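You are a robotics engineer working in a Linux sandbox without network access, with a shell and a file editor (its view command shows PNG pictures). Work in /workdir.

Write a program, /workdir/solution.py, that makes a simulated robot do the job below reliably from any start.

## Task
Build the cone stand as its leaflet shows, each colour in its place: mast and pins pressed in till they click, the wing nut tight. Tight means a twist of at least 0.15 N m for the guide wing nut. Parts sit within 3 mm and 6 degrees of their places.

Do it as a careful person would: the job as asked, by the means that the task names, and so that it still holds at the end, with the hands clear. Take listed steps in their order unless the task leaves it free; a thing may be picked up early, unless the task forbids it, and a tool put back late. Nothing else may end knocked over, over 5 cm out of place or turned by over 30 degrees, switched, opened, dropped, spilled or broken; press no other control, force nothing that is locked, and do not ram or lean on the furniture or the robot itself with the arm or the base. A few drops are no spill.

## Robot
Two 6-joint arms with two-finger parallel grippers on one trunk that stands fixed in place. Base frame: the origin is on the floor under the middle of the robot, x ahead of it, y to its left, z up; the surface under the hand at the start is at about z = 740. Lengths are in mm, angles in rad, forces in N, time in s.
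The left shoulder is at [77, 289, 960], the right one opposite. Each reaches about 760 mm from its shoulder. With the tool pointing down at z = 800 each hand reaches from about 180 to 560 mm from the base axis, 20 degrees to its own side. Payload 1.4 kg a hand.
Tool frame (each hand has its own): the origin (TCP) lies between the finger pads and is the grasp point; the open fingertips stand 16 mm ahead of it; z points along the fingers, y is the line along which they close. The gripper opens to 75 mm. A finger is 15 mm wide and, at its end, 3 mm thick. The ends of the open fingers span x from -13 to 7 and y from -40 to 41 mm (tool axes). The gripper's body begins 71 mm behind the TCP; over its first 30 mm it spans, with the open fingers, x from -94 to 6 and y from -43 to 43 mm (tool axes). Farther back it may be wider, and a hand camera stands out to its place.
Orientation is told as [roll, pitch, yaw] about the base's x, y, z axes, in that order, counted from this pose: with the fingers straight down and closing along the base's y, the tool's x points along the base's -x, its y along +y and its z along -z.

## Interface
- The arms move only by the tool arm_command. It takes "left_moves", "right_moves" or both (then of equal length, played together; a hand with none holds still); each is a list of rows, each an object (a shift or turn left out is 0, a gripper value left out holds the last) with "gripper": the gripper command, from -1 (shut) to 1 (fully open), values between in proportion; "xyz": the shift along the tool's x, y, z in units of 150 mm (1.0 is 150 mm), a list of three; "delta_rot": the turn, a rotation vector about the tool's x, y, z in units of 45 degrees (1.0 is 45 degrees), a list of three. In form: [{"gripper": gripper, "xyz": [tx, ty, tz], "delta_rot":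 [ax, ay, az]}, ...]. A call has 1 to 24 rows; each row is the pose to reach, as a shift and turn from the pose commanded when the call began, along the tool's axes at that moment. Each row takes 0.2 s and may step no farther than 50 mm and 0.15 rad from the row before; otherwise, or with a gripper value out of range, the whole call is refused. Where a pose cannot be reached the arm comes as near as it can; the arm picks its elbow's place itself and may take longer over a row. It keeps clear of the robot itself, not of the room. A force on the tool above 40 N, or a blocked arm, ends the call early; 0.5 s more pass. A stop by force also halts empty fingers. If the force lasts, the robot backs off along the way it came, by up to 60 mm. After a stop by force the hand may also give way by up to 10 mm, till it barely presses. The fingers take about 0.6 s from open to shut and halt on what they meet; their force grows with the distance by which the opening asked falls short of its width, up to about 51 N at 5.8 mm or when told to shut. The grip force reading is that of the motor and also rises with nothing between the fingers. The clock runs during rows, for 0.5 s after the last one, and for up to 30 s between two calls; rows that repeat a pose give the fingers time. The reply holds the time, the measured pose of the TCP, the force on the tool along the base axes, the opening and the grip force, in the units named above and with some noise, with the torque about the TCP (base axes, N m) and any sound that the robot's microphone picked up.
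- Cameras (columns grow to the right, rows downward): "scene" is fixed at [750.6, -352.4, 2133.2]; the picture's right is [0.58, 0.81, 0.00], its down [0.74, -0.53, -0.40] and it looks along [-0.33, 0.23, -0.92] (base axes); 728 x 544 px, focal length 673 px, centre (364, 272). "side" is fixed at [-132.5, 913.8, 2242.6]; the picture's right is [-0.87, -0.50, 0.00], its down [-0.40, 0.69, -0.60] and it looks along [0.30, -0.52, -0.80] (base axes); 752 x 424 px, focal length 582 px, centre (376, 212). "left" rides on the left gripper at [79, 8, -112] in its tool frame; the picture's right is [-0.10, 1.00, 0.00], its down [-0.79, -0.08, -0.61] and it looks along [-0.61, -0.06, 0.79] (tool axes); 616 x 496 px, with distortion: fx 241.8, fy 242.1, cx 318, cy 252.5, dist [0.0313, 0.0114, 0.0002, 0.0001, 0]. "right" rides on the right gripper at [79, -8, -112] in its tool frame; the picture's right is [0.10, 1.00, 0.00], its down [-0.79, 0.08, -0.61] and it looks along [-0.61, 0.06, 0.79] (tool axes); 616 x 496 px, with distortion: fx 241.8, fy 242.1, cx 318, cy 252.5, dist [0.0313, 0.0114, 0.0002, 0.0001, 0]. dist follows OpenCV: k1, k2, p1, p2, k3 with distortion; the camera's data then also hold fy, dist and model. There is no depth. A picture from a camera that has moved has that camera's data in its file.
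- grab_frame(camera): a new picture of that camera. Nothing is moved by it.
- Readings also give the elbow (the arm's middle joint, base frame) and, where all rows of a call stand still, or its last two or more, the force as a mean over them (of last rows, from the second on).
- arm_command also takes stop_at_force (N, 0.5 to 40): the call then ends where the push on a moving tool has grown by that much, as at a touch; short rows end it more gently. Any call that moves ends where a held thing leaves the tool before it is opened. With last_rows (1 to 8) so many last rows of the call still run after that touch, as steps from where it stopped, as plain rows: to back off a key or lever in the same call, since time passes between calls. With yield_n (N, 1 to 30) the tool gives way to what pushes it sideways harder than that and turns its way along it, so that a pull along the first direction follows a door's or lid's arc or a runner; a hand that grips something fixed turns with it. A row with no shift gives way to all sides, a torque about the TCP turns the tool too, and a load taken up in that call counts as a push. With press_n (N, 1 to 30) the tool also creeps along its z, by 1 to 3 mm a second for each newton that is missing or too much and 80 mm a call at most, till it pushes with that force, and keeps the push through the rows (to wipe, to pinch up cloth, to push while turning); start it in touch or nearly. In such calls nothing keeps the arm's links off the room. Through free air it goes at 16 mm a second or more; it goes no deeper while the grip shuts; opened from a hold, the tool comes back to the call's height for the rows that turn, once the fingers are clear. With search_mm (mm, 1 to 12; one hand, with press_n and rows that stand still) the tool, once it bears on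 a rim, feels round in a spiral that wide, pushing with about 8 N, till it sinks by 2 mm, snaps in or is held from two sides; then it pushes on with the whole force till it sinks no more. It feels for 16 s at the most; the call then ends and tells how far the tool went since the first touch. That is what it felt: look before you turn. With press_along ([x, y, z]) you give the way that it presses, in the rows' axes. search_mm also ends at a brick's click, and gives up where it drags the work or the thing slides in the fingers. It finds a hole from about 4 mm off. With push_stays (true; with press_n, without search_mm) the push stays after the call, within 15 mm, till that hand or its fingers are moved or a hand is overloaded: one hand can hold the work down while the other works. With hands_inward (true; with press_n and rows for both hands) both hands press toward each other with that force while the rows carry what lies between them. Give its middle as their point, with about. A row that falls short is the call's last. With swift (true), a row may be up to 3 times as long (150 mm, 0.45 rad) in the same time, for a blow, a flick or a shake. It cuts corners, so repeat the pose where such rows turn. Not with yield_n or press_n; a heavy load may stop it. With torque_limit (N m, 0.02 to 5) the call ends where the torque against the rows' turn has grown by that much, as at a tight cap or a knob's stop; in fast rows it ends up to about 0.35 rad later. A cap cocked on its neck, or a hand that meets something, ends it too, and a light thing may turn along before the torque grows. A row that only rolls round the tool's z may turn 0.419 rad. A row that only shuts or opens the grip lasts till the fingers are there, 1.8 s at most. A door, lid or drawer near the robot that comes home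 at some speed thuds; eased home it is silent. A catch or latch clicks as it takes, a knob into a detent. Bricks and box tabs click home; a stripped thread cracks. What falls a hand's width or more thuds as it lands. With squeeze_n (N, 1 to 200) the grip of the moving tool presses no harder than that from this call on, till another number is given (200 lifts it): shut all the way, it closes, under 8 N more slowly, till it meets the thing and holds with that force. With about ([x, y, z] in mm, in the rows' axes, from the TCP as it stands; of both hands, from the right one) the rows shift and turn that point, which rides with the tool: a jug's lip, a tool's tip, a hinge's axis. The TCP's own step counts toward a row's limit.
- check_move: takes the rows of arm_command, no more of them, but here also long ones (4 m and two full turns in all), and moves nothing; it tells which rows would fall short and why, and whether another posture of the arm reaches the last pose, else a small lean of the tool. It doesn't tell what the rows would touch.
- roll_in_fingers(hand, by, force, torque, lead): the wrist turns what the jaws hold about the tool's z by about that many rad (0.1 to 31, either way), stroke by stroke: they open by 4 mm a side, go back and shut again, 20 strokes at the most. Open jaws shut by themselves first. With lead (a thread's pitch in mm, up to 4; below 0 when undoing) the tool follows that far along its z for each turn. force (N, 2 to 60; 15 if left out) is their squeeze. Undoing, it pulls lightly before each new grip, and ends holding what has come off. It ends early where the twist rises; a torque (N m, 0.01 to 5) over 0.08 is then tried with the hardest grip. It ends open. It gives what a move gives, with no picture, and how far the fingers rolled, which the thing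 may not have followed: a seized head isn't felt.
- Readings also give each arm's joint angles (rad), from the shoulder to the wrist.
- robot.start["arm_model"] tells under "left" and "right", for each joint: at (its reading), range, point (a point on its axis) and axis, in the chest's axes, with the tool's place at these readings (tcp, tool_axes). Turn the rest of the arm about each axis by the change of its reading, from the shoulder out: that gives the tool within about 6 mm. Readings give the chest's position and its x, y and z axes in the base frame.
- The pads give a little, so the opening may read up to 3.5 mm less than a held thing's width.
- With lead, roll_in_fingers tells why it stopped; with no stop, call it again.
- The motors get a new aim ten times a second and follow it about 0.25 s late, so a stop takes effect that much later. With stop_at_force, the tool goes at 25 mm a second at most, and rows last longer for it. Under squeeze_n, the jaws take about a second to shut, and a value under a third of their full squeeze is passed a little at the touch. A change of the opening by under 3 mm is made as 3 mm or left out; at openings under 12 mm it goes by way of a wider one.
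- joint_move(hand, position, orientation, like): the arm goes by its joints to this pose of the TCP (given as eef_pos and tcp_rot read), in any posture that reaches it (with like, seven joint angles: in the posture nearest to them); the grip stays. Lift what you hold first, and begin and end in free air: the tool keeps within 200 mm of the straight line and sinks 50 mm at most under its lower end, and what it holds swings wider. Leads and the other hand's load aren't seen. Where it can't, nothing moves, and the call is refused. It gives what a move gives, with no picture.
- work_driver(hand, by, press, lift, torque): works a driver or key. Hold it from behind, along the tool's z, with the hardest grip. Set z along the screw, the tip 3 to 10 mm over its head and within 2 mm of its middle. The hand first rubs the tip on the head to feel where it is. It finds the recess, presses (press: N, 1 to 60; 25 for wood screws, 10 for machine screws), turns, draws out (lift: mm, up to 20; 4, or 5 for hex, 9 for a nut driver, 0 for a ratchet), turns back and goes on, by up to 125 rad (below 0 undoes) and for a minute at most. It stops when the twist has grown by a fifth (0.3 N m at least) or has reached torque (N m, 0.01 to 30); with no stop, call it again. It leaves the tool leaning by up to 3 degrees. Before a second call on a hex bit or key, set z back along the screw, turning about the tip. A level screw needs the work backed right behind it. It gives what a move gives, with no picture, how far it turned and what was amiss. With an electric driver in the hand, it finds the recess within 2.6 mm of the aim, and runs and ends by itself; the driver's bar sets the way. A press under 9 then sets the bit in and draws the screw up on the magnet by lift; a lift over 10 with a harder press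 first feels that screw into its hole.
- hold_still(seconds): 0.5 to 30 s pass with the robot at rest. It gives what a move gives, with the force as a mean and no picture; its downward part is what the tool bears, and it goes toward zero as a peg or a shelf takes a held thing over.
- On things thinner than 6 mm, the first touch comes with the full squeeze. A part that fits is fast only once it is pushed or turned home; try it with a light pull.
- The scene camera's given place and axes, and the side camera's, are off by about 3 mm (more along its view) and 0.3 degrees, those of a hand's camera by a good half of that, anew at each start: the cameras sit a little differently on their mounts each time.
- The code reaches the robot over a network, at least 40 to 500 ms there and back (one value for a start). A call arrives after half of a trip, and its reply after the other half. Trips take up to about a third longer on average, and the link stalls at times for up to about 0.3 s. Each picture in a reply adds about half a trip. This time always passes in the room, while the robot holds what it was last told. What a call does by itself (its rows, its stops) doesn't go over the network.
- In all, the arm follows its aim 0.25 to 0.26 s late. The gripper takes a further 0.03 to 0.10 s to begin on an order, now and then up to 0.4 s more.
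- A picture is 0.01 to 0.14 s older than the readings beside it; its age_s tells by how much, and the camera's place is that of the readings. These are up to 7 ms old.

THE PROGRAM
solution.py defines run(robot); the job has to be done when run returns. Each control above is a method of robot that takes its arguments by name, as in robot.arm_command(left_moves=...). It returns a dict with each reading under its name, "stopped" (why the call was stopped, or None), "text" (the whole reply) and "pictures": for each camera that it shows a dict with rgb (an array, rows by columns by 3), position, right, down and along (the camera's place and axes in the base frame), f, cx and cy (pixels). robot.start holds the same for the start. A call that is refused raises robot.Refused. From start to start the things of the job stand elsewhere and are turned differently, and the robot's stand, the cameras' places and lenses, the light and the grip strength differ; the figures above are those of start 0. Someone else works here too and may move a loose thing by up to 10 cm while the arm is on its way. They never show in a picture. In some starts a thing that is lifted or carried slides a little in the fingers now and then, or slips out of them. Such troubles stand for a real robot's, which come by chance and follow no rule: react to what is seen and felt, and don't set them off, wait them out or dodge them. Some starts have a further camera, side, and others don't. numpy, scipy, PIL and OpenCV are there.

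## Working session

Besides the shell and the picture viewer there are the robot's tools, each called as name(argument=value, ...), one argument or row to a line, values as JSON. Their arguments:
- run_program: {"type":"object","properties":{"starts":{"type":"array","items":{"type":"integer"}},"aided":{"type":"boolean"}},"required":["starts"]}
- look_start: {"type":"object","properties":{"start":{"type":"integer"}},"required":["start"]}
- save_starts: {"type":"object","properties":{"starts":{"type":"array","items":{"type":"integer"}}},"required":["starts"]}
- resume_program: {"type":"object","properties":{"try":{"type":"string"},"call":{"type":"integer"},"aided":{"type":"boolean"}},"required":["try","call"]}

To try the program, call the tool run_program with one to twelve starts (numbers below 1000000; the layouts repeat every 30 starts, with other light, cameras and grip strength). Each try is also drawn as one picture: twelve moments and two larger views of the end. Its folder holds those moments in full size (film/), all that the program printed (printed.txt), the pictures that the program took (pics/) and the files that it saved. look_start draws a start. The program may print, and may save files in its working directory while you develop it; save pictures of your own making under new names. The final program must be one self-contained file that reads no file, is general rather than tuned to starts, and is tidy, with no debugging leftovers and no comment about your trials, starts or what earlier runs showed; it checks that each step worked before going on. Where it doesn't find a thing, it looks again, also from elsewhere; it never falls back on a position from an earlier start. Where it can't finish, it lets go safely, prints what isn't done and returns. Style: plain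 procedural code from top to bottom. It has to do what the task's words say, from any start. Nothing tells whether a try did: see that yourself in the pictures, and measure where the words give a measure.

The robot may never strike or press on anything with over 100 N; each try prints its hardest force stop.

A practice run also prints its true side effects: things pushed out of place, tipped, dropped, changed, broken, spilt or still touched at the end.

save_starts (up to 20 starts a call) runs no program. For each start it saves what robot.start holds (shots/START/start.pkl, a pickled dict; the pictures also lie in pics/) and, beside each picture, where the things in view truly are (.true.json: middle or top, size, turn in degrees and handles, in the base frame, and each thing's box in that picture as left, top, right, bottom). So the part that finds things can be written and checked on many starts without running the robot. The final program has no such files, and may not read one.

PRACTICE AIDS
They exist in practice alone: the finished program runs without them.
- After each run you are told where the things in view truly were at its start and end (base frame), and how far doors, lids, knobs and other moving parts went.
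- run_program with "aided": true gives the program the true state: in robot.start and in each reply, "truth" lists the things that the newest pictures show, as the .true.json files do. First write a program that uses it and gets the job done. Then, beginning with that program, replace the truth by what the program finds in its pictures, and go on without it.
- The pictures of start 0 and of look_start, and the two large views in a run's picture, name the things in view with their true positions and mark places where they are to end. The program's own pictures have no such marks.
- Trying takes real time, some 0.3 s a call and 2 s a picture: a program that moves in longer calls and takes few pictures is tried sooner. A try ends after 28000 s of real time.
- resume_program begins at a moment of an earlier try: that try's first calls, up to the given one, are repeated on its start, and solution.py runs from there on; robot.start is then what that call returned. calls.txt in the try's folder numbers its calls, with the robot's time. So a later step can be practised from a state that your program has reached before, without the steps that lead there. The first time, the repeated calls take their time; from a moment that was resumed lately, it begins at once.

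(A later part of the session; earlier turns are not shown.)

```bash
cd /workdir; cat src/f_grasp.py
```

```text
# ---------------------------------------------------------------- ways to hold the parts

def grips(points, pitches, ahead, width, spare, yaws=(0,), best=20, cost=0.0, axes=UPRIGHT):
    """Grips on points of the part that lie so far ahead of the TCP. Rows of (tool pose, ahead, width, opening, cost)."""
    return [(shift(*point) @ axes @ tool_pose((0, 0, 0), yaw * DEG, pitch * DEG) @ shift(-0.1 * ahead, 0, -ahead),
             ahead, width, width + 2 * spare, cost + abs(pitch - best) / 100 + 0.03 * i)
            for i, point in enumerate(points) for yaw in yaws for pitch in pitches]


def spins(count):
    return turn(Z, np.arange(count) * 2 * np.pi / count)


def handling(holds, alike, squeeze, lift, entry, leeway=2.0, picks=None, press=0.0, slack=0.8, short=0.0, enough=5.0, pinch=0.0,
             stray=np.inf):
    """Alike are the turns that leave the part the same, picks those by which a grip may be turned to pick it up.
    Lift frees the part from its peg, entry is how far it slides into its place, and press the force that it may need there.
    The hand can bring it to so far short of its place; from enough over that it finds its way by itself.
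    A soft part is held with the fingers open by pinch. One that lands farther aside than stray has slid off its peg."""
    poses, aheads, widths, openings, costs = map(np.array, zip(*holds))
    return Record(poses=poses, aheads=aheads, widths=widths, openings=openings, costs=costs, alike=alike, squeeze=squeeze, lift=lift,
                  entry=entry, leeway=leeway, picks=alike if picks is None else picks, press=press, slack=slack, short=short, enough=enough, pinch=pinch,
                  stray=stray)


def askew(how):
    """The same grips, tilted sideways about their points. They only do for moving a part to a better place."""
    points = shift(z=how.aheads)
    holds = [hold for roll in (-20, -10, 10, 20) for hold in zip(how.poses @ points @ turn(X, roll * DEG) @ inverse(points), how.aheads,
                                                                 how.widths + 1, how.openings + 3, how.costs + abs(roll) / 40)]
    return handling(holds, how.picks, how.squeeze, how.lift, how.entry)


STEEP = range(-30, 66, 5)
ALL_ROUND = [*range(-120, -30, 10), *range(-30, 96, 5), 100, 110, 120]
FLIPPED = shift(z=14) @ UPSIDE_DOWN
SPOOL = handling(grips([(0, 0, 92)], ALL_ROUND, 2, 47, 12), spins(24), 20, 15, 70, slack=1.5, enough=21)
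HANDLING = {
    'mast': handling(grips([(0, 0, z) for z in (85, 100, 115, 135, 150)], [-90, -70, *range(45, 96, 5)], 7, 10, 9, best=60), spins(4), 200, 45, 35,
                     picks=np.vstack([spins(4) @ turn(Z, roll * DEG) for roll in (0, -8, 8, -16, 16)]), press=30),
    'collar': handling(grips([(0, 0, 9)], range(0, 101, 5), 10, 26, 8, best=45), spins(4), 12, 15, 45,
                       picks=np.vstack([way @ spins(4) @ turn(Z, off * DEG) for way in (UPRIGHT, FLIPPED) for off in (0, -14, 14)])),
    'pin': handling(grips([(0, 0, 42), (0, 0, 60)], ALL_ROUND, 3, 5.8, 10), spins(24), 200, 25, 12, press=30),
    'dish': handling(grips([(0, 0, 12.5)], STEEP, 11, 17.4, 9), spins(24), 30, 15, 78, enough=23),
    'pad': handling(grips([(0, 0, 3)], STEEP, 8, 55, 6), spins(24), 30, 15, 68, leeway=1.2, slack=1.5, short=7, enough=2, pinch=50.5),
    'holder': handling(grips([(0, 0, 38)], ALL_ROUND, 5, 36.6, 10), spins(24), 25, 15, 62, enough=18),
    'gold': SPOOL, 'blue': SPOOL, 'white': SPOOL,
    'guide': handling(grips([(0, 0, 8)], STEEP, 9, 20, 8, yaws=(0, 180))
                      + grips([(-32, 0, 5), (-48, 0, 5)], STEEP, 10, 12, 8, yaws=(0, 180), cost=0.6), spins(1), 200, 25, 22, enough=6.5),
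    'washer': handling([grip for pitch in STEEP for grip in grips([(0, 0, 2 + abs(pitch) / 35)], [pitch], 10.2, 18, 7)],
                       spins(24), 7, 15, 9, leeway=1.0, enough=6.5, stray=2.8),
    'nut': handling([grip for spare, cost in ((6, 0), (3.5, 0.5))
                     for grip in grips([(0, 0, 12)], [*range(-90, 161, 10), 95], 9, 34.7, spare, (90,), 30, cost)]
                    + grips([(0, 0, 12)], range(50, 141, 10), 9, 34.7, 6, (76, 104), 30, 0.3)
                    + grips([(0, 0, 4.4)], range(-30, 61, 10), 14, 9.5, 6.5, (0, 180), 20, 3, LYING), spins(2), 30, 15, 8),
}
DISH_FLOOR = handling(grips([(-24, 0, 9)], range(30, 56, 5), 16, 0, 0, best=45), spins(24), 200, 0, 0)
CAUTIONS = 1, 0.5, 0, -0.5
REACH_IN = 40.0
LET_GO = 8.0


def make_seat(kind, parent, local):
    """A place for a part, with the turns that will do there and the moves for which the hand needs room."""
    how = HANDLING[kind]
    return Record(kind=kind, parent=parent, local=local, turn=UPRIGHT, turns=dict.fromkeys(SIDE, how.alike),
                  moves=shift(z=np.array([how.entry / 2, how.entry + 13])))


def seat_pose(seat):
    return pose(seat.parent) @ seat.local


def floor_lift(thing, T, tools, openings):
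    """How far the tool must be raised for the fingertips to stay on the floor on which the thing lies at T."""
    underside = apply(T, thing.model.skin)[:, Z].min()
    lying = underside < floor_under(apply(T, thing.model.middle[None]), *known('rack'))[0] + 3
    tips = apply(tools, np.array([(-3, 0, 16), (6, 0, 16)]))[..., Z].min(-1) - abs(tools[..., Z, Y]) * (openings / 2 + 3.4)
    return lying * np.clip(underside + 0.8 - tips, 0, 10)


def holds_at(arm, thing, T, turns, moves, poses, openings, caution, press=0.0):
    """For each of these grips, the cost of holding the thing at T, turned in the best of these ways, and of moving it on."""
    if not len(turns):
        return Record(costs=np.full(len(poses), np.inf), turns=poses)
    kept = thing.local, thing.parent
    thing.local, thing.parent = T, None
    openings = np.tile(openings, len(turns))
    tools = (T @ turns[:, None] @ poses).reshape(-1, 4, 4)
    lifts = floor_lift(thing, T, tools, openings)
    tools = shift(z=lifts) @ tools
    way = np.stack([tools @ shift(z=-back) for back in np.linspace(0, REACH_IN * min(1 + caution, 1), 3)]
                   + [shift(*T[:3, 3]) @ move @ shift(*-T[:3, 3]) @ tools for move in moves])
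    room, slopes = reach_room(arm, way).min(0), abs(tools[:, Z, Y])
    over_a_wing = (thing.kind == 'nut' and caution >= 0) & (lifts > 1) & (slopes * openings > 6.5)
    gaps = np.where((room > 0.01 + 0.03 * caution) & (slopes < 0.55) & ~over_a_wing, 40.0, -10.0)
    for i, tried in enumerate(way):
        for opening in np.unique(openings):
            left = (gaps > 2 * caution - 2) & (openings == opening)
            if left.any():
                gaps[left] = np.minimum(gaps[left], hand_gaps(arm, tried[left], opening, (thing,) * (i > 2), False, 4 + 4 * caution))
    thing.local, thing.parent = kept
    joints = joints_at(arm, tools)
    bends = press / 1000 * np.linalg.norm(jacobian(arm.hand, joints)[:, Z] / STIFFNESS, axis=1)
    costs = (0.04 / (abs(room) + 0.03) + 1.5 / (np.maximum(gaps, 0) + 2) + 0.2 * abs(joints[:, 5]) + slopes * (2 + lifts ** 2 / 2)
             + 6 * np.maximum(bends - 0.42, 0) - 0.3 * np.minimum(gaps, 0))
    costs = np.where(gaps > 2 * caution - 2, costs + world.variety * world.random.random(len(costs)), np.inf).reshape(len(turns), -1)
    return Record(costs=costs.min(0), turns=turns[costs.argmin(0)])


def lift_for(thing):
    return HANDLING[thing.kind].lift + thing.caught * HANDLING[thing.kind].entry


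def pick_holds(thing, T, caution, laying=False):
    how = HANDLING[thing.kind]
    turns = how.alike if laying else how.picks
    return {hand: holds_at(arm, thing, T, turns, [shift(z=lift_for(thing))], how.poses, how.openings, caution)
            for hand, arm in world.arms.items()}


def seat_holds(thing, seat, caution):
    how, caution = HANDLING[thing.kind], max(caution, 0)
    return {hand: holds_at(arm, thing, seat_pose(seat), seat.turns[hand], seat.moves, how.poses, how.widths + LET_GO, caution, how.press)
            for hand, arm in world.arms.items()}


def present_hold(arm, T, turns, moves, caution):
    """The cost of bringing the load to T as it truly sits in the fingers, and the turn that suits best, or None."""
    holds = holds_at(arm, arm.load, T, turns, moves, inverse(arm.load.local)[None], [arm.width + LET_GO], caution)
    return Record(cost=holds.costs[0], turn=holds.turns[0]) if np.isfinite(holds.costs[0]) else None


def best_hold(thing, here, there, how=None):
    """The cheapest hand and grip that will do at both places, or None."""
    how = how or HANDLING[thing.kind]
    choices = [(here[hand].costs + there[hand].costs + how.costs, hand) for hand in SIDE]
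    costs, hand = min(choices, key=lambda choice: choice[0].min())
    i = costs.argmin()
    if np.isfinite(costs[i]):
        return Record(cost=costs[i], thing=thing, arm=world.arms[hand], how=how, grip=i, pick=here[hand].turns[i])
    return None


def hold_in_place(thing, how):
    """The best hold on a thing that is not to be lifted."""
    for caution in CAUTIONS:
        holds = {hand: holds_at(arm, thing, pose(thing), how.picks, [shift(z=5)], how.poses, how.openings, caution)
                 for hand, arm in world.arms.items()}
        hold = best_hold(thing, holds, holds, how)
        if hold:
            return hold
    raise Trouble(f'no hand gets to the {thing.kind}')


def free_spots(thing):
    """Spots where the thing could be put down, those with the most room for a hand first. The mast can lie on the bare base."""
    reach = min(thing.model.radius, 45)
    x, y = np.meshgrid(np.arange(230, 620, 15), np.arange(-480, 481, 15))
    spots = np.c_[x.ravel(), y.ravel(), np.full(x.size, TABLE + 6)]
    around = spots + (1.5 * reach + 10) * round_about(8)[:, None]
    floors = floor_under(around)
    spots[:, Z] = floors[0] + 6
    spots = spots[on_table(around).all(0) & (np.ptp(floors, axis=0) == 0) & (floors[0] < TABLE + 10)]
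    others = [other for other in known() if other.kind != 'table' and other is not thing]
    skins = np.vstack([apply(pose(other), other.model.skin) for other in others])
    low, high = (cKDTree(skins[skins[:, Z] > TABLE + z]).query(spots + (0, 0, 1.5 * z))[0] for z in (10, 60))
    handy = 2 * np.minimum(low - reach, 45) + 0.5 * np.minimum(high, 200) - 0.2 * abs(np.hypot(spots[:, X] - 60, abs(spots[:, Y]) - 300) - 320)
    chosen = list(apply(pose(world.base), np.array([(-10, 0, 26)]))) if thing.kind == 'mast' else []
    for spot in spots[np.argsort(-handy)]:
        if len(chosen) < 12 and all(np.linalg.norm(spot - other) > 70 for other in chosen):
            chosen.append(spot)
    return chosen


def resting_poses(thing, spot):
    """The ways to lay the thing on that spot. Each comes with the poses in which it may come to rest."""
    shape = thing.model
    for rests in shape.layings:
        for yaw in np.arange(0, 360 // (shape.repeats or 360) if rests[0] is UPRIGHT else 360, 30) * DEG:
            poses = [laid_down(thing, shift(*spot) @ turn(Z, yaw) @ rest @ shift(*-shape.middle)) for rest in rests]
            skin = apply(poses[0], shape.skin)
            if ball_gaps(None, skin[None] + (0, 0, 14), 0.0, (thing,), other=False)[0] > 11 and on_table(skin).all():
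                yield poses


def plan_stop(thing, first_leg, seat, caution):
    """A place on the table from which the thing can be taken to its seat, in one leg or else in two.
    first_leg tells the hold by which it gets to a place. Returns that hold and the place, or None."""
    there = seat_holds(thing, seat, caution)
    if not any(np.isfinite(holds.costs).any() for holds in there.values()):
        return None
    stops, plans, how = [], [], HANDLING[thing.kind]
    for count, spot in enumerate(free_spots(thing)):
        for poses in resting_poses(thing, spot):
            holds = [pick_holds(thing, T, caution) for T in poses]
            lays = holds[0] if how.picks is how.alike else pick_holds(thing, poses[0], caution, laying=True)
            first, lasts = first_leg(poses[0], lays), [best_hold(thing, here, there) for here in holds]
            last = sum(last.cost if last else 20 + 100 * (caution > 0) for last in lasts) / len(lasts)
            stops.append(Record(pose=poses[0], holds=holds[0], lays=lays, first=first, last=last))
            if first and lasts[0] and last < 20:
                plans.append((first.cost + last, first, poses[0]))
        if plans and count >= 2 and min(plan[0] for plan in plans) < 10:
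            break
    if not plans:
        plans = [(stop.first.cost + onward.last, stop.first, stop.pose) for stop in stops if stop.first
                 for onward in stops if onward.last < 20 and best_hold(thing, stop.holds, onward.lays)]
    return min(plans, key=lambda plan: plan[0])[1:] if plans else None


def plan_pick(things, seat):
    """The hold that takes one of the things to the seat or, if none does that, to a place from which one does.
    Less room is put up with only where there is no other way. With no way at all, None."""
    for caution in CAUTIONS:
        there = seat_holds(things[0], seat, caution)
        heres = [pick_holds(thing, pose(thing), caution) for thing in things]
        direct = [hold for hold in (best_hold(thing, here, there) for thing, here in zip(things, heres)) if hold]
        if direct:
            return min(direct, key=lambda hold: hold.cost)
        cheapest = [min(holds.costs.min() for holds in here.values()) for here in heres]
        thing, here = things[np.argmin(cheapest)], heres[np.argmin(cheapest)]
        if caution < 1 and np.isfinite(min(cheapest)):
            plan = plan_stop(thing, lambda T, holds: best_hold(thing, here, holds), seat, caution)
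            if plan:
                return plan[0]
    return None
```

```bash
cd /workdir; cat src/g_job.py
```

```text
# ---------------------------------------------------------------- picking up

def set_grip(arm, opening, rows=1, **options):
    return command(arm, np.tile(arm.q + arm.lead, (rows, 1)), opening, **options)


def grasp_pose(hold):
    """The tool's pose for this hold, and whether the fingertips are on the floor in it."""
    how, T = hold.how, pose(hold.thing)
    tool = T @ hold.pick @ how.poses[hold.grip]
    lift = floor_lift(hold.thing, T, tool, how.openings[hold.grip])
    return shift(z=lift) @ tool, lift > 1


def plumb(arm):
    """The turn between the fingers that makes the tool's z point down."""
    up = pose(arm.tool)[Z]
    return turn(Y, np.arctan2(-up[X], -up[Z]))


def find_load(arm, pictures):
    """Follows a load that has slid between the fingers, most likely straight down, or has swung about the line between their tips."""
    thing, pivot = arm.load, shift(*arm.grip_point) @ plumb(arm)
    across, down = np.mgrid[-24:25:2, -24:35:1.5].reshape(2, -1)
    angles = np.arange(-90, 91, 3) * DEG
    tried = pivot @ np.vstack([shift(across, 0, down), turn(Y, angles)]) @ inverse(pivot) @ thing.local
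    handicaps = np.r_[np.minimum(abs(down) / 50, 0.08) + np.minimum(abs(across) / 40, 0.22), 0.14 + 0 * angles]
    skins = apply(tried, thing.model.skin)
    held = ((abs(skins[..., X] + 3) < 12) & (abs(skins[..., Z]) < 16) & (abs(skins[..., Y]) > 0.4 * arm.width - 2)).any(1)
    for picture in pictures:
        mark_taken(picture, ())
    scores = match(pictures, thing.model, pose(arm.tool) @ tried, 1.5) - handicaps - ~held
    log('  load %.2f' % scores.max(), show(tried[scores.argmax()] @ inverse(thing.local)))
    if handicaps[scores.argmax()] and scores.max() > 0.25:
        thing.local = tried[scores.argmax()]
        loosen(thing, doubt((2, 0, 2), (0, 3, 0)), inverse(thing.local) @ pivot)


def check_load(arm, pictures=None):
    """Looks where the thing sits in the fingers, in which it may have slid, and at what lies round it.
    Of several pictures only the last is new. Returns the pictures."""
    thing, gripped = arm.load, inverse(arm.nominal)
    pictures = pictures or photograph(arm.hand)
    loosen(thing, doubt((0.25, 0.1, 0.25), (0.1, 0.3, 0.2)), gripped)
    quality, amount = fit(pictures[-1:], [thing], trial=True).get(thing, (1, 0))
    if quality < 0.6:
        kept = thing.local
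        find_load(arm, pictures)
        if arm.squeeze < 0.4 and colour_match(pictures[0], thing.model, pose(thing)[None])[0] < -0.3:
            slipped(arm)
        rocking = min(1, 20 / thing.model.radius)
        home_in(thing, pictures, doubt((1, 0.3, 3), (1.5 * rocking, 5, 1.5 * rocking)), gripped @ shift(*arm.grip_point) @ plumb(arm))
        if np.prod(fit(pictures[-1:], [thing], trial=True).get(thing, (0, 0))) < quality * amount:
            thing.local = kept
    review(pictures[-1:])
    log('in hand', show(thing.local @ gripped), sig(thing, arm.tool))
    return pictures


def shows_nearby(thing, picture):
    """Whether a thing whose edges are not quite where they should be is there after all, or is only hidden."""
    if fit([picture], [thing], trial=True).get(thing, (0, 0))[1] < 12:
        return True
    home_in(thing, [picture], doubt((2, 2, 0.5), (1, 1, 200 / thing.model.radius)), level_axes(thing))
    quality, amount = fit([picture], [thing]).get(thing, (0, 0))
    return amount > 8 and quality + 0.25 * max(colour_match(picture, thing.model, pose(thing)[None])[0], 0) > 0.5


def give_up_on(arm, thing, why):
    """Takes the hand away while the thing's place is still roughly known."""
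    try:
        fold(arm)
    finally:
        lose(thing, why)


def stand_off(arm, tool):
    """Where the hand comes from and goes to: straight back or, if it has no room for that, more upward or outward."""
    back, outward = -tool[:3, Z], unit((tool[:3, 3] - SHOULDER[arm.hand]) * (1, 1, 0))
    ways = np.vstack([np.linspace(back, (0, 0, 1), 4), back + 0.3 * outward, back + (0.3, 0, 0)])
    ends = shift(*(REACH_IN * unit(ways)).T) @ tool
    room = np.minimum(reach_room(arm, ends), -0.01)
    ends = ends[room == room.max()]
    return ends[np.argmax(np.minimum(hand_gaps(arm, ends, arm.opening, other=False, berth=4), -2))]


def close_on(hold):
    """Reaches for the thing, keeping an eye on it, and shuts the fingers on it."""
    thing, arm, how = hold.thing, hold.arm, hold.how
    world.work = thing
    make_way(arm)
    arm.opening = opening = how.openings[hold.grip]
    planned, on_floor = grasp_pose(hold)
    travel(arm, joints_at(arm, stand_off(arm, planned)), opening)
    for back in (14, 2):
        picture, = photograph(arm.hand)
        seen = review([picture])
        log('moved', show(inverse(planned) @ grasp_pose(hold)[0]), sig(thing, arm.tool))
        if thing not in seen and not thing.built and not shows_nearby(thing, picture):
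            give_up_on(arm, thing, 'is not where it was')
        if np.linalg.norm(pose_step(inverse(planned) @ grasp_pose(hold)[0]) / doubt(8, 10)) > 1:
            raise Trouble(f'the {thing.kind} has moved')
        glide(arm, grasp_pose(hold)[0] @ shift(z=-back))
    settle(arm, grasp_pose(hold)[0], np.zeros(3), np.array([1.8, 1.8, how.leeway]), int(8 / how.leeway))
    if np.linalg.norm((pose(arm.tool) - grasp_pose(hold)[0])[:3, 3]) > 6:
        draw_back(arm, opening)
        raise Trouble(f'the hand does not get to the {thing.kind}')
    if on_floor:
        glide(arm, shift(z=-2) @ grasp_pose(hold)[0], 3, touching=True)
    arm.width, arm.nominal = how.widths[hold.grip], inverse(how.poses[hold.grip])
    arm.grip_point = np.array([0, 0, how.aheads[hold.grip]])
    log('off', show(inverse(grasp_pose(hold)[0]) @ pose(arm.tool)))
    if how.pinch:
        set_grip(arm, arm.width + 2)
    set_grip(arm, how.pinch, squeeze_n=how.squeeze)


def draw_back(arm, opening):
    set_grip(arm, opening)
    glide(arm, stand_off(arm, pose(arm.tool)), 7)


def grasp(hold):
    thing, arm, how = hold.thing, hold.arm, hold.how
    close_on(hold)
    if not -4 < arm.opening - (how.pinch or arm.width) < 2.5:
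        draw_back(arm, how.openings[hold.grip])
        give_up_on(arm, thing, 'was missed by the fingers')
    arm.load, thing.model = thing, MODELS.get('held ' + thing.kind, thing.model)
    attach(thing, arm.tool, hold.pick)
    loosen(thing, doubt((0.4, 3, 0.4), (5, 0.5, 3)), inverse(arm.nominal))
    return arm


def pick_up(hold):
    """Lifts the thing clear, and farther if it has slid down in the fingers on the way."""
    thing, arm = hold.thing, grasp(hold)
    wanted = middle_of(thing)[Z] + lift_for(thing)
    glide(arm, shift(z=lift_for(thing)) @ pose(arm.tool), 5)
    thing.perch, thing.caught = None, False
    assume(thing, arm.tool, arm.nominal, doubt((50, 0.3, 50), (0.7, 90, 1)), inverse(arm.nominal))
    check_load(arm)
    if middle_of(thing)[Z] < wanted - 8:
        glide(arm, shift(z=wanted - middle_of(thing)[Z]) @ pose(arm.tool), 5)
        check_load(arm)


def let_go(arm):
    """Eases off, opens the fingers and draws them back."""
    push(arm, 0)
    thing, arm.load = arm.load, None
    attach(thing, None)
    thing.model = MODELS[thing.kind]
    draw_back(arm, arm.width + LET_GO)
    return thing


def lay_down(arm, T):
    travel(arm, joints_at(arm, shift(z=20) @ T @ inverse(arm.load.local)))
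    check_load(arm)
    for height in (6, -1):
        glide(arm, shift(z=height) @ T @ inverse(arm.load.local), 4, touching=height < 0)
    return let_go(arm)


def look_after(thing):
    """Looks how a thing that was laid down has come to rest."""
    thing.last_seen = middle_of(thing)
    if thing.kind not in ('mast', 'guide') or not look_closely(thing)[1]:
        examine(thing, thing.last_seen, 30)


def hold_for_laying(arm, T, caution):
    return present_hold(arm, T, HANDLING[arm.load.kind].alike, [shift(z=25)], min(caution, 0.5))


def put_away(arm):
    """Lays the load on the first free spot that the hand can bring it to."""
    places = [poses[0] for spot in free_spots(arm.load) for poses in resting_poses(arm.load, spot)]
    for caution in CAUTIONS[1:]:
        for T in places:
            hold = hold_for_laying(arm, T, caution)
            if hold:
                return lay_down(arm, T @ hold.turn)
    raise Trouble(f'there is no place to lay the {arm.load.kind} down')


def judge_anew(arm):
    """Forgets how the load seemed to sit in the fingers, and looks at it again with the cameras of both hands."""
    log('ANEW', show(arm.load.local @ inverse(arm.nominal)))
    put(arm.load, arm.nominal, doubt(1, 1), arm.tool)
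    fold(arm)
    watch(arm)


def draw_closer(dish):
    """Drags a dish toward the robot, with the shut fingers pressed lightly on its floor."""
    hold, steps = hold_in_place(dish, DISH_FLOOR), 40 * round_about(16)
    gaps = ball_gaps(None, apply(pose(dish), dish.model.skin) + steps[:, None], 0.0, (dish, *known('table')), other=False)
    step = steps[np.argmax(4 * np.minimum(gaps, 10) + steps @ unit(SHOULDER[hold.arm.hand] - middle_of(dish)))]
    log('DRAG', step, gaps, show(grasp_pose(hold)[0]))
    close_on(hold)
    push(hold.arm, 4, 3)
    glide(hold.arm, shift(*step) @ pose(hold.arm.tool), 4, touching=True, force=4)
    push(hold.arm, 0)
    dish.local, dish.misses = shift(*step) @ dish.local, 2
    glide(hold.arm, shift(z=25) @ pose(hold.arm.tool))


def fetch(seat):
    """Picks a part up, and returns whether the grip is a proper one. If there is no way to the part,
    the things there are looked for anew. Failing that, it is dragged closer or taken askew."""
    for count in range(3):
        parts = take_stock(seat.kind)
        hold, middle = plan_pick(parts, seat), middle_of(parts[0])
        log('PLAN', seat.kind, hold and (hold.arm.hand, int(hold.grip), '%.1f' % hold.cost, show(grasp_pose(hold)[0])))
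        if hold:
            pick_up(hold)
            return True
        if count == 0:
            for other in known(*LOOSE, seat.kind):
                if not (other.built or other.caught) and np.linalg.norm(middle_of(other) - middle) < 100:
                    hunt(other, everywhere=False)
        elif seat.kind == 'dish' and not parts[0].caught:
            draw_closer(parts[0])
        elif seat.kind in ('collar', 'holder', 'washer', 'nut'):
            pick_up(hold_in_place(parts[0], askew(HANDLING[seat.kind])))
            return False
    raise Trouble(f'no way to take the {seat.kind} to its place')


def take(seat):
    """Gets a part into a hand that can bring it to the seat, by way of the table if need be.
    Returns the arm, and notes in the seat by which turn it suits the grip."""
    for count in range(4):
        proper = any(arm.load for arm in world.arms.values()) or fetch(seat)
        arm = next(arm for arm in world.arms.values() if arm.load)
        onward = proper and present_hold(arm, seat_pose(seat), seat.turns[arm.hand], seat.moves, 0)
        if onward:
            seat.turn = onward.turn
            return arm
        plans = (plan_stop(arm.load, lambda T, _: hold_for_laying(arm, T, caution), seat, caution) for caution in CAUTIONS)
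        hold, T = next(filter(None, plans), (None, None))
        if proper and not hold and count % 2 == 0:
            judge_anew(arm)
            continue
        log('STOP', hold and show(T))
        look_after(lay_down(arm, T @ hold.turn) if hold else put_away(arm))
    raise Trouble(f'no good grip on the {seat.kind}')


# ---------------------------------------------------------------- putting in place

def tool_over(arm, seat, height, aside=(0, 0)):
    """The tool's pose that holds its load so high over the seat."""
    return seat_pose(seat) @ shift(*aside, height) @ seat.turn @ inverse(arm.load.local)


def tip_of(thing):
    return np.array([[0, 0, thing.model.skin[:, Z].min()]])


def offset_from(seat, thing):
    """Where the thing's lower end is, counted from where it belongs."""
    return (apply(inverse(seat_pose(seat)) @ pose(thing), tip_of(thing)) - tip_of(thing))[0]


def aim(arm, seat, height, aside=(0, 0), slack=0.8):
    settle(arm, tool_over(arm, seat, height, aside), apply(arm.load.local, tip_of(arm.load))[0], np.array([slack, slack, 2.5]))


# A soft arm slides forward as it meets something, so the tries close round a seat begin behind it.
ASIDE = np.vstack([[0, 0, 0], 1.4 * round_about(6)[[3, 4, 2, 5, 1, 0]],
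                   2.8 * round_about(10)[[5, 7, 3, 6, 4, 8, 2, 9, 1, 0]]])[:, :2] - (0.6, 0)


def hover(arm, seat):
    """Brings the load over its seat, and down to just above where it enters."""
    height = HANDLING[seat.kind].entry
    make_way(arm)
    travel(arm, joints_at(arm, tool_over(arm, seat, height + 16)))
    for above, slack in ((8, 3.0), (4, HANDLING[seat.kind].slack)):
        check_load(arm)
        log('rel', offset_from(seat, arm.load), sig(arm.load, seat.parent))
        if np.linalg.norm(offset_from(seat, arm.load)[:2]) > 25:
            raise Trouble('the stand has moved')
        aim(arm, seat, height + above, ASIDE[0], slack)
    checkpoint('above ' + arm.load.kind)


def seen_from(arm, point):
    return unit(pose(world.cameras[arm.hand])[:3, 3] - point)


def watch(arm):
    """Looks at the load with the hand's own camera, and then at its lower end from the side with that of the other hand."""
    own = check_load(arm)
    point = apply(pose(arm.load), tip_of(arm.load))[0]
    picture = look_at(world.arms[OTHER[arm.hand]], point, 150, [seen_from(arm, point)], steep=0.4)
    if picture:
        check_load(arm, own + [picture])


def sink(arm, seat, aside, force, bottom=-1.0):
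    """Slides the load down as far as a push of this force takes it. Returns its height over the seat."""
    height, drift = offset_from(seat, arm.load)[Z], aside
    entry, stray = HANDLING[seat.kind].entry, HANDLING[seat.kind].stray
    drop = max(height - entry, 1.5) + 2.5
    while height > bottom:
        drop = min(height - bottom + 3, drop)
        glide(arm, tool_over(arm, seat, height - drop, aside + np.clip((drift - aside) / 2, -1, 1)), 4, touching=True)
        free = height - offset_from(seat, arm.load)[Z] > 0.6 * drop
        if not free:
            push(arm, force, 1)
        if not free and force > 5:
            push(arm, 0)
        before, (*drift, height) = height, offset_from(seat, arm.load)
        drop = 5 if height > entry - 4 else 15 if free and height > 25 else 10
        log('   sink', np.r_[drift, height])
        if min(np.linalg.norm(drift), np.linalg.norm(drift - aside)) > stray:
            return entry
        if before - height < 2:
            break
    return height


def lower(arm, seat, enough, force=3.0, bottom=-1.0):
    """Lowers the load to its seat. Where it catches, it is lifted a little and tried again close by,
    allowing for how far it has landed from the aim so far."""
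    droop, miss = arm.droop, np.zeros(2)
    height = sink(arm, seat, ASIDE[0], force, bottom)
    for count, aside in enumerate(ASIDE):
        set_droop(arm, droop)
        if height < enough:
            make_way(arm)
            return
        glide(arm, shift(z=height + 5 - offset_from(seat, arm.load)[Z]) @ pose(arm.tool), 4, touching=True)
        check_load(arm)
        if count in (0, 3, 7, 12):
            loosen(seat.parent, doubt(0, (0.7, 0.7, 0)) * (seat.parent is not world.base))
            watch(arm)
            log('rel', offset_from(seat, arm.load), sig(arm.load, seat.parent))
        aim(arm, seat, offset_from(seat, arm.load)[Z], aside - miss, 0.6)
        height = sink(arm, seat, aside - miss, force, bottom)
        miss = np.clip(0.9 * miss + 0.3 * (offset_from(seat, arm.load)[:2] - aside), -3, 3)
    draw_out(arm, seat)
    raise Trouble(f'the {seat.kind} does not go into its place')


def draw_out(arm, seat):
    glide(arm, shift(z=HANDLING[seat.kind].entry + 12 - offset_from(seat, arm.load)[Z]) @ pose(arm.tool), 5)


def find_caught(thing, seat, pictures):
    """Looks for a part that has caught somewhere over its seat, so that it can be taken off again."""
    heights = np.repeat(np.arange(2, HANDLING[seat.kind].entry + 8, 2.0), 150)
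    steps = world.random.normal(size=(len(heights), 6)) * doubt((2, 2, 1), (10, 10, 0))
    tried = shift(z=heights) @ seat.local @ step_pose(steps)
    for picture in pictures:
        mark_taken(picture, ())
    put(thing, tried[match(pictures, thing.model, pose(seat.parent) @ tried, 2).argmax()], doubt(1, 3), seat.parent)
    score = home_in(thing, pictures, doubt(1.5, (5, 5, 1)))
    quality, amount = fit(pictures[-1:], [thing]).get(thing, (0, 0))
    log('CAUGHT?', '%.2f/%.0f' % (quality, amount), show(inverse(seat_pose(seat)) @ pose(thing)))
    attach(thing, None)
    thing.caught = score > 0.25 and quality > 0.53 and amount > 20
    return thing.caught


def confirm(arm, thing, seat, clicked=False):
    """Checks that the thing has come to rest in its seat: by its edges in one picture, or else by its colour in several.
    From then on it is a landmark."""
    sigmas = doubt((0.4, 0.4, 0.5), 1) if clicked else doubt((2, 2, 4), 0.7) if seat.kind in CONE_COLOURS else doubt((0.6, 0.6, 4), 1.5)
    pictures, colours, clear_view = [], [], False
    for steep in (None, 0.8, 0.5):
        put(thing, seat.local, sigmas, seat.parent)
        picture = look_from_near(middle_of(thing), 170, steep=steep) if steep else photograph(arm.hand)[0]
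        if not picture:
            continue
        mark_taken(picture, ())
        pictures.append(picture)
        colours.append(colour_match(picture, thing.model, pose(thing)[None])[0])
        home_in(thing, [picture], sigmas)
        quality, amount = fit([picture]).get(thing, (0, 0))
        log('CONFIRM', thing.kind, '%.2f/%.0f %.2f' % (quality, amount, colours[-1]), show(inverse(seat_pose(seat)) @ pose(thing)), sig(thing, seat.parent))
        if quality > 0.53 and amount > 20 and np.linalg.norm(offset_from(seat, thing)) < 5 and (clicked or colours[-1] > -0.8):
            break
        clear_view |= amount > 60
    else:
        if (clear_view or np.mean(colours) < -0.1) and not clicked:
            if find_caught(thing, seat, pictures):
                raise Trouble(f'the {seat.kind} has caught on its way down')
            lose(thing, 'has not come to rest in its place')
        put(thing, seat.local, sigmas, seat.parent)
    thing.built, thing.perch = True, None
    return thing


def after_slip(seat):
    """Looks after a part that has left the fingers over its seat. Returns the part if it has slid into place."""
    (arm, thing), world.slip = world.slip, None
    if np.linalg.norm((thing.last_seen - seat_pose(seat)[:3, 3])[:2]) > 20:
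        return None
    draw_back(arm, arm.width + LET_GO)
    if thing.kind == 'nut':
        return None
    if thing.kind in ('mast', 'pin'):
        thing.perch = Record(parent=seat.parent, local=shift(z=5) @ seat.local @ seat.turn)
        return None
    return confirm(arm, thing, seat)


# ---------------------------------------------------------------- the steps

def press_home(arm, seat, clicks):
    """Presses ever harder till one more click is heard."""
    for force in (13, 17, 21, 25, 29, 33):
        if world.clicks > clicks or push(arm, force)['stopped']:
            break
        if world.clicks == clicks and offset_from(seat, arm.load)[Z] < -13:
            push(arm, 0)
            if offset_from(seat, arm.load)[Z] < -5:
                draw_out(arm, seat)
                check_load(arm)
                raise Trouble(f'the {seat.kind} has given way in the fingers')


def press_in(seat):
    """Mast and pins. One that does not click is left standing in its socket, and pressed again with a fresh grip."""
    arm = take(seat)
    hover(arm, seat)
    if seat.kind == 'mast':
        watch(arm)
        aim(arm, seat, HANDLING['mast'].entry + 4, ASIDE[0])
    clicks = world.clicks
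    lower(arm, seat, 0.72 * HANDLING[seat.kind].entry, 8, 5)
    for count in range(3):
        press_home(arm, seat, clicks)
        thing = let_go(arm)
        if world.clicks > clicks:
            return confirm(arm, thing, seat, clicked=True)
        checkpoint('no click')
        thing.perch = Record(parent=seat.parent, local=shift(z=5) @ seat.local)
        put_on_perch(thing)
        hold = count < 2 and plan_pick([thing], seat)
        if not hold:
            break
        arm = grasp(hold)
        world.variety += 0.4
    raise Trouble(f'the {seat.kind} does not click')


def slip_on(seat):
    """Parts that only have to be slid down to their seat."""
    how = HANDLING[seat.kind]
    low = make_seat(seat.kind, seat.parent, shift(z=how.short) @ seat.local)
    arm = take(low)
    hover(arm, low)
    if how.short:
        glide(arm, tool_over(arm, low, 11), 8)
        check_load(arm)
        aim(arm, low, 8, ASIDE[0])
    lower(arm, low, how.enough)
    return confirm(arm, let_go(arm), seat)


def set_cone(seat):
    """A cone has play on its holder, so it is watched from two sides, and set down anew till it stands in the middle."""
    arm = take(seat)
    hover(arm, seat)
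    lower(arm, seat, SPOOL.enough, bottom=13)
    loosen(arm.load, doubt((1, 0, 0.5), (0, 1.5, 0)), inverse(arm.nominal))
    watch(arm)
    make_way(arm)
    for slack in (1.3, 1.5, 1.8, 2.1):
        aim(arm, seat, 4.5)
        lower(arm, seat, SPOOL.enough, bottom=1.5)
        if np.linalg.norm(offset_from(seat, arm.load)[:2]) < slack:
            break
    thing = confirm(arm, let_go(arm), seat)
    assume(thing, seat.parent, seat.local, doubt((50, 50, 0.5), (0.3, 0.3, 90)))
    picture = look_from_near(middle_of(thing), 200, [seen_from(arm, middle_of(thing))], steep=0.6)
    if picture:
        fit([picture])
    log('CENTRED', offset_from(seat, thing))
    if np.linalg.norm(offset_from(seat, thing)[:2]) > 2.0 + 0.25 * world.variety ** 2:
        attach(thing, None)
        thing.built, thing.caught = False, True
        raise Trouble(f'the {seat.kind} cone stands off the middle')
    return thing


def slide_collar(seat):
    """The hand can only follow the collar down the mast if it leans well back. So it lets the collar turn in a light grip."""
    collar = next(thing for thing in world.things if thing.kind == 'collar')
    leaning = np.array([hold[0] for hold in grips([(0, 0, 9)], range(56, 80, 2), 10, 26, 0)])
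    top = make_seat('collar', seat.parent, shift(z=COLLAR_SLIDE) @ seat.local)

    def way_down(arm, T, spin, stop):
        """The leaning grip with the most room from the top of the mast to so high over the seat, or None."""
        costs = holds_at(arm, collar, T @ shift(z=stop), spin[None], shift(z=np.linspace(20, COLLAR_SLIDE - stop, 5)),
                         leaning, np.full(len(leaning), 26 + LET_GO), 0.5).costs
        return leaning[costs.argmin()] if np.isfinite(costs.min()) else None

    for stop in (0, 15, 30, 60):
        top.turns = {hand: np.array([spin for spin in spins(4) if way_down(arm, seat_pose(seat), spin, stop) is not None])
                     for hand, arm in world.arms.items()}
        if any(np.isfinite(holds.costs).any() for holds in seat_holds(collar, top, 0.5).values()):
            break
    arm = take(top)
    hover(arm, top)
    lower(arm, top, 8, 5)
    low = make_seat('collar', seat.parent, shift(z=stop) @ seat.local)
    low.turn = top.turn
    grip = way_down(arm, seat_pose(seat), low.turn, stop)
    if grip is None:
        draw_out(arm, top)
        raise Trouble('no room to lead the collar down')
    log('stop', stop, 'grip', show(grip), 'had', show(inverse(collar.local)))
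    set_grip(arm, 0, squeeze_n=4)
    pivot = shift(*arm.grip_point)
    lean = pose_step(collar.local @ grip)[4]
    glide(arm, pose(arm.tool) @ pivot @ turn(Y, lean) @ inverse(pivot), 5, touching=True)
    collar.local, arm.nominal = pivot @ turn(Y, -lean) @ inverse(pivot) @ collar.local, inverse(grip)
    loosen(collar, doubt((1.5, 0, 1.5), (0, 3, 0)), grip)
    check_load(arm)
    log('rel', offset_from(low, collar))
    checkpoint('pivoted')
    lower(arm, low, 25)
    return confirm(arm, let_go(arm), seat)


COLLAR_SLIDE = 156.0
```

```bash
cd /workdir; cat src/h_nut.py src/i_run.py
```

```text
# ---------------------------------------------------------------- the wing nut
# No hand can stand upright over the stud, so the hand leans and swings round it, a quarter of a turn at a time.

THREAD = 1.0
ROUND_WINGS = 48.0
SNUG, TIGHT = 0.28, 0.42  # N m as read, the friction of the joints included
STEM = handling(grips([(-48, 0, 4), (-34, 0, 4)], STEEP, 9, 12, 8, best=40)
                + grips([(-75, -60, 4), (-75, 60, 4)], STEEP, 9, 14, 8, yaws=(90, 270), best=40, cost=0.3), spins(1), 200, 0, 0)


def about_stud(seat, tool, angles):
    """The tool's poses as it turns about the stud."""
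    return seat_pose(seat) @ turn(Z, angles) @ inverse(seat_pose(seat)) @ tool


def start_thread(seat):
    """Sets the nut on the stud and turns it in as far as the wrist goes. A light pull tells whether the thread has taken."""
    seat.turns = dict.fromkeys(SIDE, spins(36))
    seat.moves = [shift(z=8), shift(z=21), turn(Z, -20 * DEG) @ shift(z=5), turn(Z, -40 * DEG) @ shift(z=5)]
    arm = take(seat)
    hover(arm, seat)
    watch(arm)
    make_way(arm)
    for aside in ASIDE:
        aim(arm, seat, 11, aside, 0.6)
        checkpoint('aimed')
        sink(arm, seat, aside, 3, 5)
        tools = about_stud(seat, pose(arm.tool), -np.arange(0, 91, 5) * DEG)
        tools = tools[np.cumprod(reach_room(arm, tools) > 0.02) > 0]
        tools = tools[np.cumprod(hand_gaps(arm, tools, arm.opening, (arm.load, *known('washer', 'mast'))) > 0) > 0]
        if len(tools):
            play(arm, joints_at(arm, tools), touching=True, force=3)
        push(arm, 0)
        low = offset_from(seat, arm.load)
        glide(arm, shift(z=7) @ pose(arm.tool), 3, touching=True)
        log('PULL', 5 * len(tools), low, offset_from(seat, arm.load))
        if offset_from(seat, arm.load)[Z] < low[Z] + 3.5:
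            arm.load.built = True
            attach(let_go(arm), seat.parent)
            return
    raise Trouble('the nut does not take the thread')


def turning_tools(seat, pitch, yaws):
    """The tool's poses with the fingers on both sides of the nut, and their lower corners just over the washer."""
    return shift(*seat_pose(seat)[:3, 3]) @ turn(Z, yaws) @ tool_pose((8, 0, 2.5), 0, pitch) @ shift(-6, 0, -16)


def plan_strokes(nut, seat):
    """The arm and pitch for the longest stroke, up to a quarter of a turn, and the yaws along it."""
    yaws, plans = np.arange(120, -121, -5) * DEG, []
    for arm in world.arms.values():
        for pitch in np.arange(35, 71, 2.5) * DEG:
            tools = turning_tools(seat, pitch, yaws)
            room = reach_room(arm, tools)
            gaps = np.zeros(len(yaws))
            if (room > 0.02).any():
                gaps[room > 0.02] = hand_gaps(arm, tools[room > 0.02], ROUND_WINGS, (nut,), other=False)
            costs = np.where(gaps > 0, 0.08 / (abs(room) + 0.03) + 2 / (abs(gaps) + 2), np.inf)
            plans += [(costs[i:i + count].max() + (19 - count) / 2 + abs(pitch - 0.9) + world.variety * world.random.random(),
                       arm, pitch, yaws[i:i + count]) for count in range(9, 20) for i in range(len(yaws) - count)]
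    cost, arm, pitch, yaws = min(plans, key=lambda plan: plan[0])
    if np.isinf(cost):
        raise Trouble('no hand gets round the nut')
    log('STROKES', arm.hand, '%.2f' % cost, pitch / DEG, yaws[[0, -1]] / DEG)
    return arm, pitch, yaws


def yaw_of(arm):
    across = pose(arm.tool)[:3, Y]
    return np.arctan2(-across[X], across[Y])


def twist_on(arm, seat):
    """The torque with which the nut holds the hand back."""
    return (arm.moment + np.cross((pose(arm.tool) - seat_pose(seat))[:3, 3] / 1000, arm.force))[Z]


def release_nut(arm):
    """Fingers that have met over the hub are lifted out from between the wings before they open."""
    if arm.opening < 1.5:
        glide(arm, shift(z=18) @ pose(arm.tool), 6)
    set_grip(arm, ROUND_WINGS)


def grip_nut(arm, tool, squeeze):
    """Returns whether the fingers have found the nut, if need be a little lower down."""
    for drop in (0, 1.5, 3):
        settle(arm, shift(z=-drop) @ tool, np.zeros(3), np.array([2.5, 2.5, 1.3]), 3)
        set_grip(arm, 0, squeeze_n=squeeze)
        if arm.opening > 1.5:
            return True
        release_nut(arm)
    return False


def tighten(arm, seat, tool_at, last, enough):
    """Turns on little by little, in the hardest grip, as long as the nut is stiff. Returns whether it is tight."""
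    set_grip(arm, 0, squeeze_n=200)
    twists = [0.0]
    for yaw in np.arange(yaw_of(arm) - DEG, last - 3 * DEG, -1.5 * DEG):
        play(arm, joints_at(arm, tool_at(np.array([yaw, yaw]))), touching=True)
        twists.append(twist_on(arm, seat))
        log('   twist %.2f at %.1f of %.1f w %.1f' % (twists[-1], yaw_of(arm) / DEG, yaw / DEG, arm.opening))
        if np.mean(twists[-2:]) > enough:
            return True
        if len(twists) > 5 and np.mean(twists[-3:]) < 0.17:
            break
    return False


def stroke(arm, seat, tool_at, last, firm, enough):
    """Turns the nut to the last yaw, more slowly in a firm grip, or till it is tight. Returns whether it is."""
    for _ in range(8):
        if yaw_of(arm) < last + 4 * DEG or arm.opening < 1.5:
            break
        yaws = np.unique(np.maximum(yaw_of(arm) - (2 if firm else 5) * DEG * np.arange(1, 20), last))[::-1]
        reply = play(arm, joints_at(arm, tool_at(np.r_[yaws, yaws[-1]])), touching=True, torque_limit=0.18)
        log('   stroke w %.1f twist %.2f at %.0f of %.0f' % (arm.opening, twist_on(arm, seat), yaw_of(arm) / DEG, last / DEG), firm, reply['stopped'])
        if 'torque grew' in reply['text'] or twist_on(arm, seat) > 0.24:
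            firm = True
            if tighten(arm, seat, tool_at, last, enough):
                return True
    return False


def find_on_stud(nut, seat, picture):
    """Finds how high the nut stands and how it is turned."""
    tried = (shift(z=np.arange(0, 9, 0.5))[:, None] @ turn(Z, np.arange(0, 180, 6) * DEG)).reshape(-1, 4, 4)
    mark_taken(picture, ())
    scores = edge_match(picture, nut.model, seat_pose(seat) @ tried, 1)
    put(nut, seat.local @ tried[scores.argmax()], doubt(0.5, (1, 1, 5)), seat.parent)
    log('ON STUD %.2f' % scores.max(), show(tried[scores.argmax()]))


def shows_on_stud(nut, seat):
    """Whether a nut that has got away is on the stud after all, as seen from two sides."""
    picture = look_from_near(seat_pose(seat)[:3, 3] + (0, 0, 12), 140, steep=0.8)
    if picture:
        review([picture])
        find_on_stud(nut, seat, picture)
        home_in(nut, [picture], doubt(0.3, (3, 3, 5)))
        if fit([picture], [nut]).get(nut, (0, 0))[0] > 0.55 and look_closely(nut, [picture.direction])[1]:
            return True
    nut.local = nut.parent = None
    return False


def guide_skew(picture):
    """Follows the guide, which rises and turns under the nut. Returns how far it is turned on the base."""
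    guide, = known('guide')
    loosen(guide, doubt(0, (0.5, 2, 2)))
    home_in(guide, [picture], doubt(0.1, (1, 3, 4)))
    fit([picture], [thing for thing in known() if thing.kind != 'nut'])
    log('GUIDE', show(inverse(pose(world.base)) @ pose(guide)), sig(guide, world.base))
    return pose_step(inverse(pose(world.base)) @ pose(guide))[5]


def straighten(seat):
    """Turns the guide back till its bar lies along the row of cones."""
    guide, = known('guide')
    hold = hold_in_place(guide, STEM)
    close_on(hold)
    start, turned = pose(hold.arm.tool), 0.0
    for _ in range(9):
        skew = guide_skew(photograph(hold.arm.hand)[0])
        if abs(skew) < 0.6 * DEG:
            break
        turned -= np.clip(skew, -2 * DEG, 2 * DEG)
        glide(hold.arm, about_stud(seat, start, turned), touching=True)
    push(hold.arm, 0)
    draw_back(hold.arm, STEM.openings[hold.grip])


def turn_down(nut, seat, enough):
    """A light grip runs the nut down, and a firm one turns it on till its twist is enough. Returns the guide's skew."""
    arm, pitch, yaws = plan_strokes(nut, seat)
    wings = np.arctan2(pose(nut)[Y, X], pose(nut)[X, X])
    first = yaws[np.argmin(np.maximum(abs(np.sin(2 * (yaws[:-3] - wings))), 0.3))]
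    free_turns = offset_from(seat, nut)[Z] / THREAD - 2

    def tool_at(angles):
        return turning_tools(seat, pitch, angles)

    make_way(arm)
    arm.opening = ROUND_WINGS
    travel(arm, joints_at(arm, stand_off(arm, tool_at(first))), ROUND_WINGS)
    review(photograph(arm.hand))
    glide(arm, tool_at(first), 6)
    checkpoint('round')
    for count in range(60):
        if count % 2 == 0:
            guide_skew(photograph(arm.hand)[0])
        if not grip_nut(arm, tool_at(first), 12 if free_turns > 0 else 200):
            nut.built = False
            lose(nut, 'is no longer on the stud')
        tight = stroke(arm, seat, tool_at, yaws[-1], free_turns <= 0, enough)
        if tight:
            checkpoint('tight')
            push(arm, 0)
        release_nut(arm)
        if tight:
            break
        free_turns, first = free_turns - (first - yaw_of(arm)) / (2 * np.pi), yaws[0]
        play(arm, joints_at(arm, tool_at(np.r_[np.linspace(yaw_of(arm), first, 14)[1:], first])))
    picture, = photograph(arm.hand)
    skew = guide_skew(picture)
    find_on_stud(nut, seat, picture)
    glide(arm, stand_off(arm, pose(arm.tool)), 6)
    if not tight or offset_from(seat, nut)[Z] > 3:
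        raise Trouble('the nut is not tight on the washer')
    return skew


def screw_on(seat):
    """The nut drags the guide round till it clamps it, so the guide is straightened once the nut is snug."""
    nut = next(thing for thing in world.things if thing.kind == 'nut')
    if nut.local is None and nut.last_seen is not None and np.linalg.norm(nut.last_seen - seat_pose(seat)[:3, 3]) < 25:
        nut.built = shows_on_stud(nut, seat)
    if not nut.built:
        start_thread(seat)
    checkpoint('started')
    for enough in (SNUG, TIGHT, TIGHT, TIGHT):
        if abs(turn_down(nut, seat, enough)) > (2 if enough == TIGHT else 1) * DEG:
            straighten(seat)
        elif enough == TIGHT:
            return nut
    raise Trouble('the guide does not stay straight')


# ---------------------------------------------------------------- the job

def do(step, kind, parent, x, y, z):
    """Carries out a step and returns the part. After a mishap it begins anew,
    every second time with a fresh grip, and with more and more variety in the choice of grips."""
    seat, world.shyness = make_seat(kind, parent, shift(x, y, z)), 0.0
    for attempt in range(8):
        world.variety = 0.4 * attempt
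        try:
            for arm in world.arms.values():
                if arm.load and attempt % 2 == 0:
                    look_after(put_away(arm))
            return (world.slip and after_slip(seat)) or step(seat)
        except (Trouble, ValueError) as trouble:
            print(f'{kind}: {trouble}')
            log('TROUBLE', trouble, __import__('traceback').format_exc()[-900:] if isinstance(trouble, ValueError) else '')
            checkpoint('trouble')
    raise Trouble(f'the {kind} is not in its place')


def build():
    base = world.base
    mast = do(press_in, 'mast', base, 75, 0, 11)
    do(slide_collar, 'collar', mast, 0, 0, 34)
    pins = [do(press_in, 'pin', base, 0, y, 20) for y in PIN_PLACES]
    for kind, height in (('dish', 8), ('pad', 11), ('holder', 24)):
        for pin in pins:
            do(slip_on, kind, pin, 0, 0, height)
    for colour, pin in zip(CONE_COLOURS, pins):
        do(set_cone, colour, pin, 0, 0, 17)
    do(slip_on, 'guide', mast, 0, 0, MAST_LENGTH)
    do(slip_on, 'washer', mast, 0, 0, MAST_LENGTH + 12)
    do(screw_on, 'nut', mast, 0, 0, MAST_LENGTH + 14)


def run(robot):
    set_up(robot)
    try:
        survey()
        build()
        print('The cone stand is built.')
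    except (Trouble, ValueError) as trouble:
        print(f'Not done: {trouble}, and the steps after it are left out.')
    for arm in sorted(world.arms.values(), key=lambda arm: arm.load is None):
        try:
            if arm.load:
                put_away(arm)
            fold(arm)
        except (Trouble, ValueError) as trouble:
            print(f'The {arm.hand} hand is not clear: {trouble}.')
```

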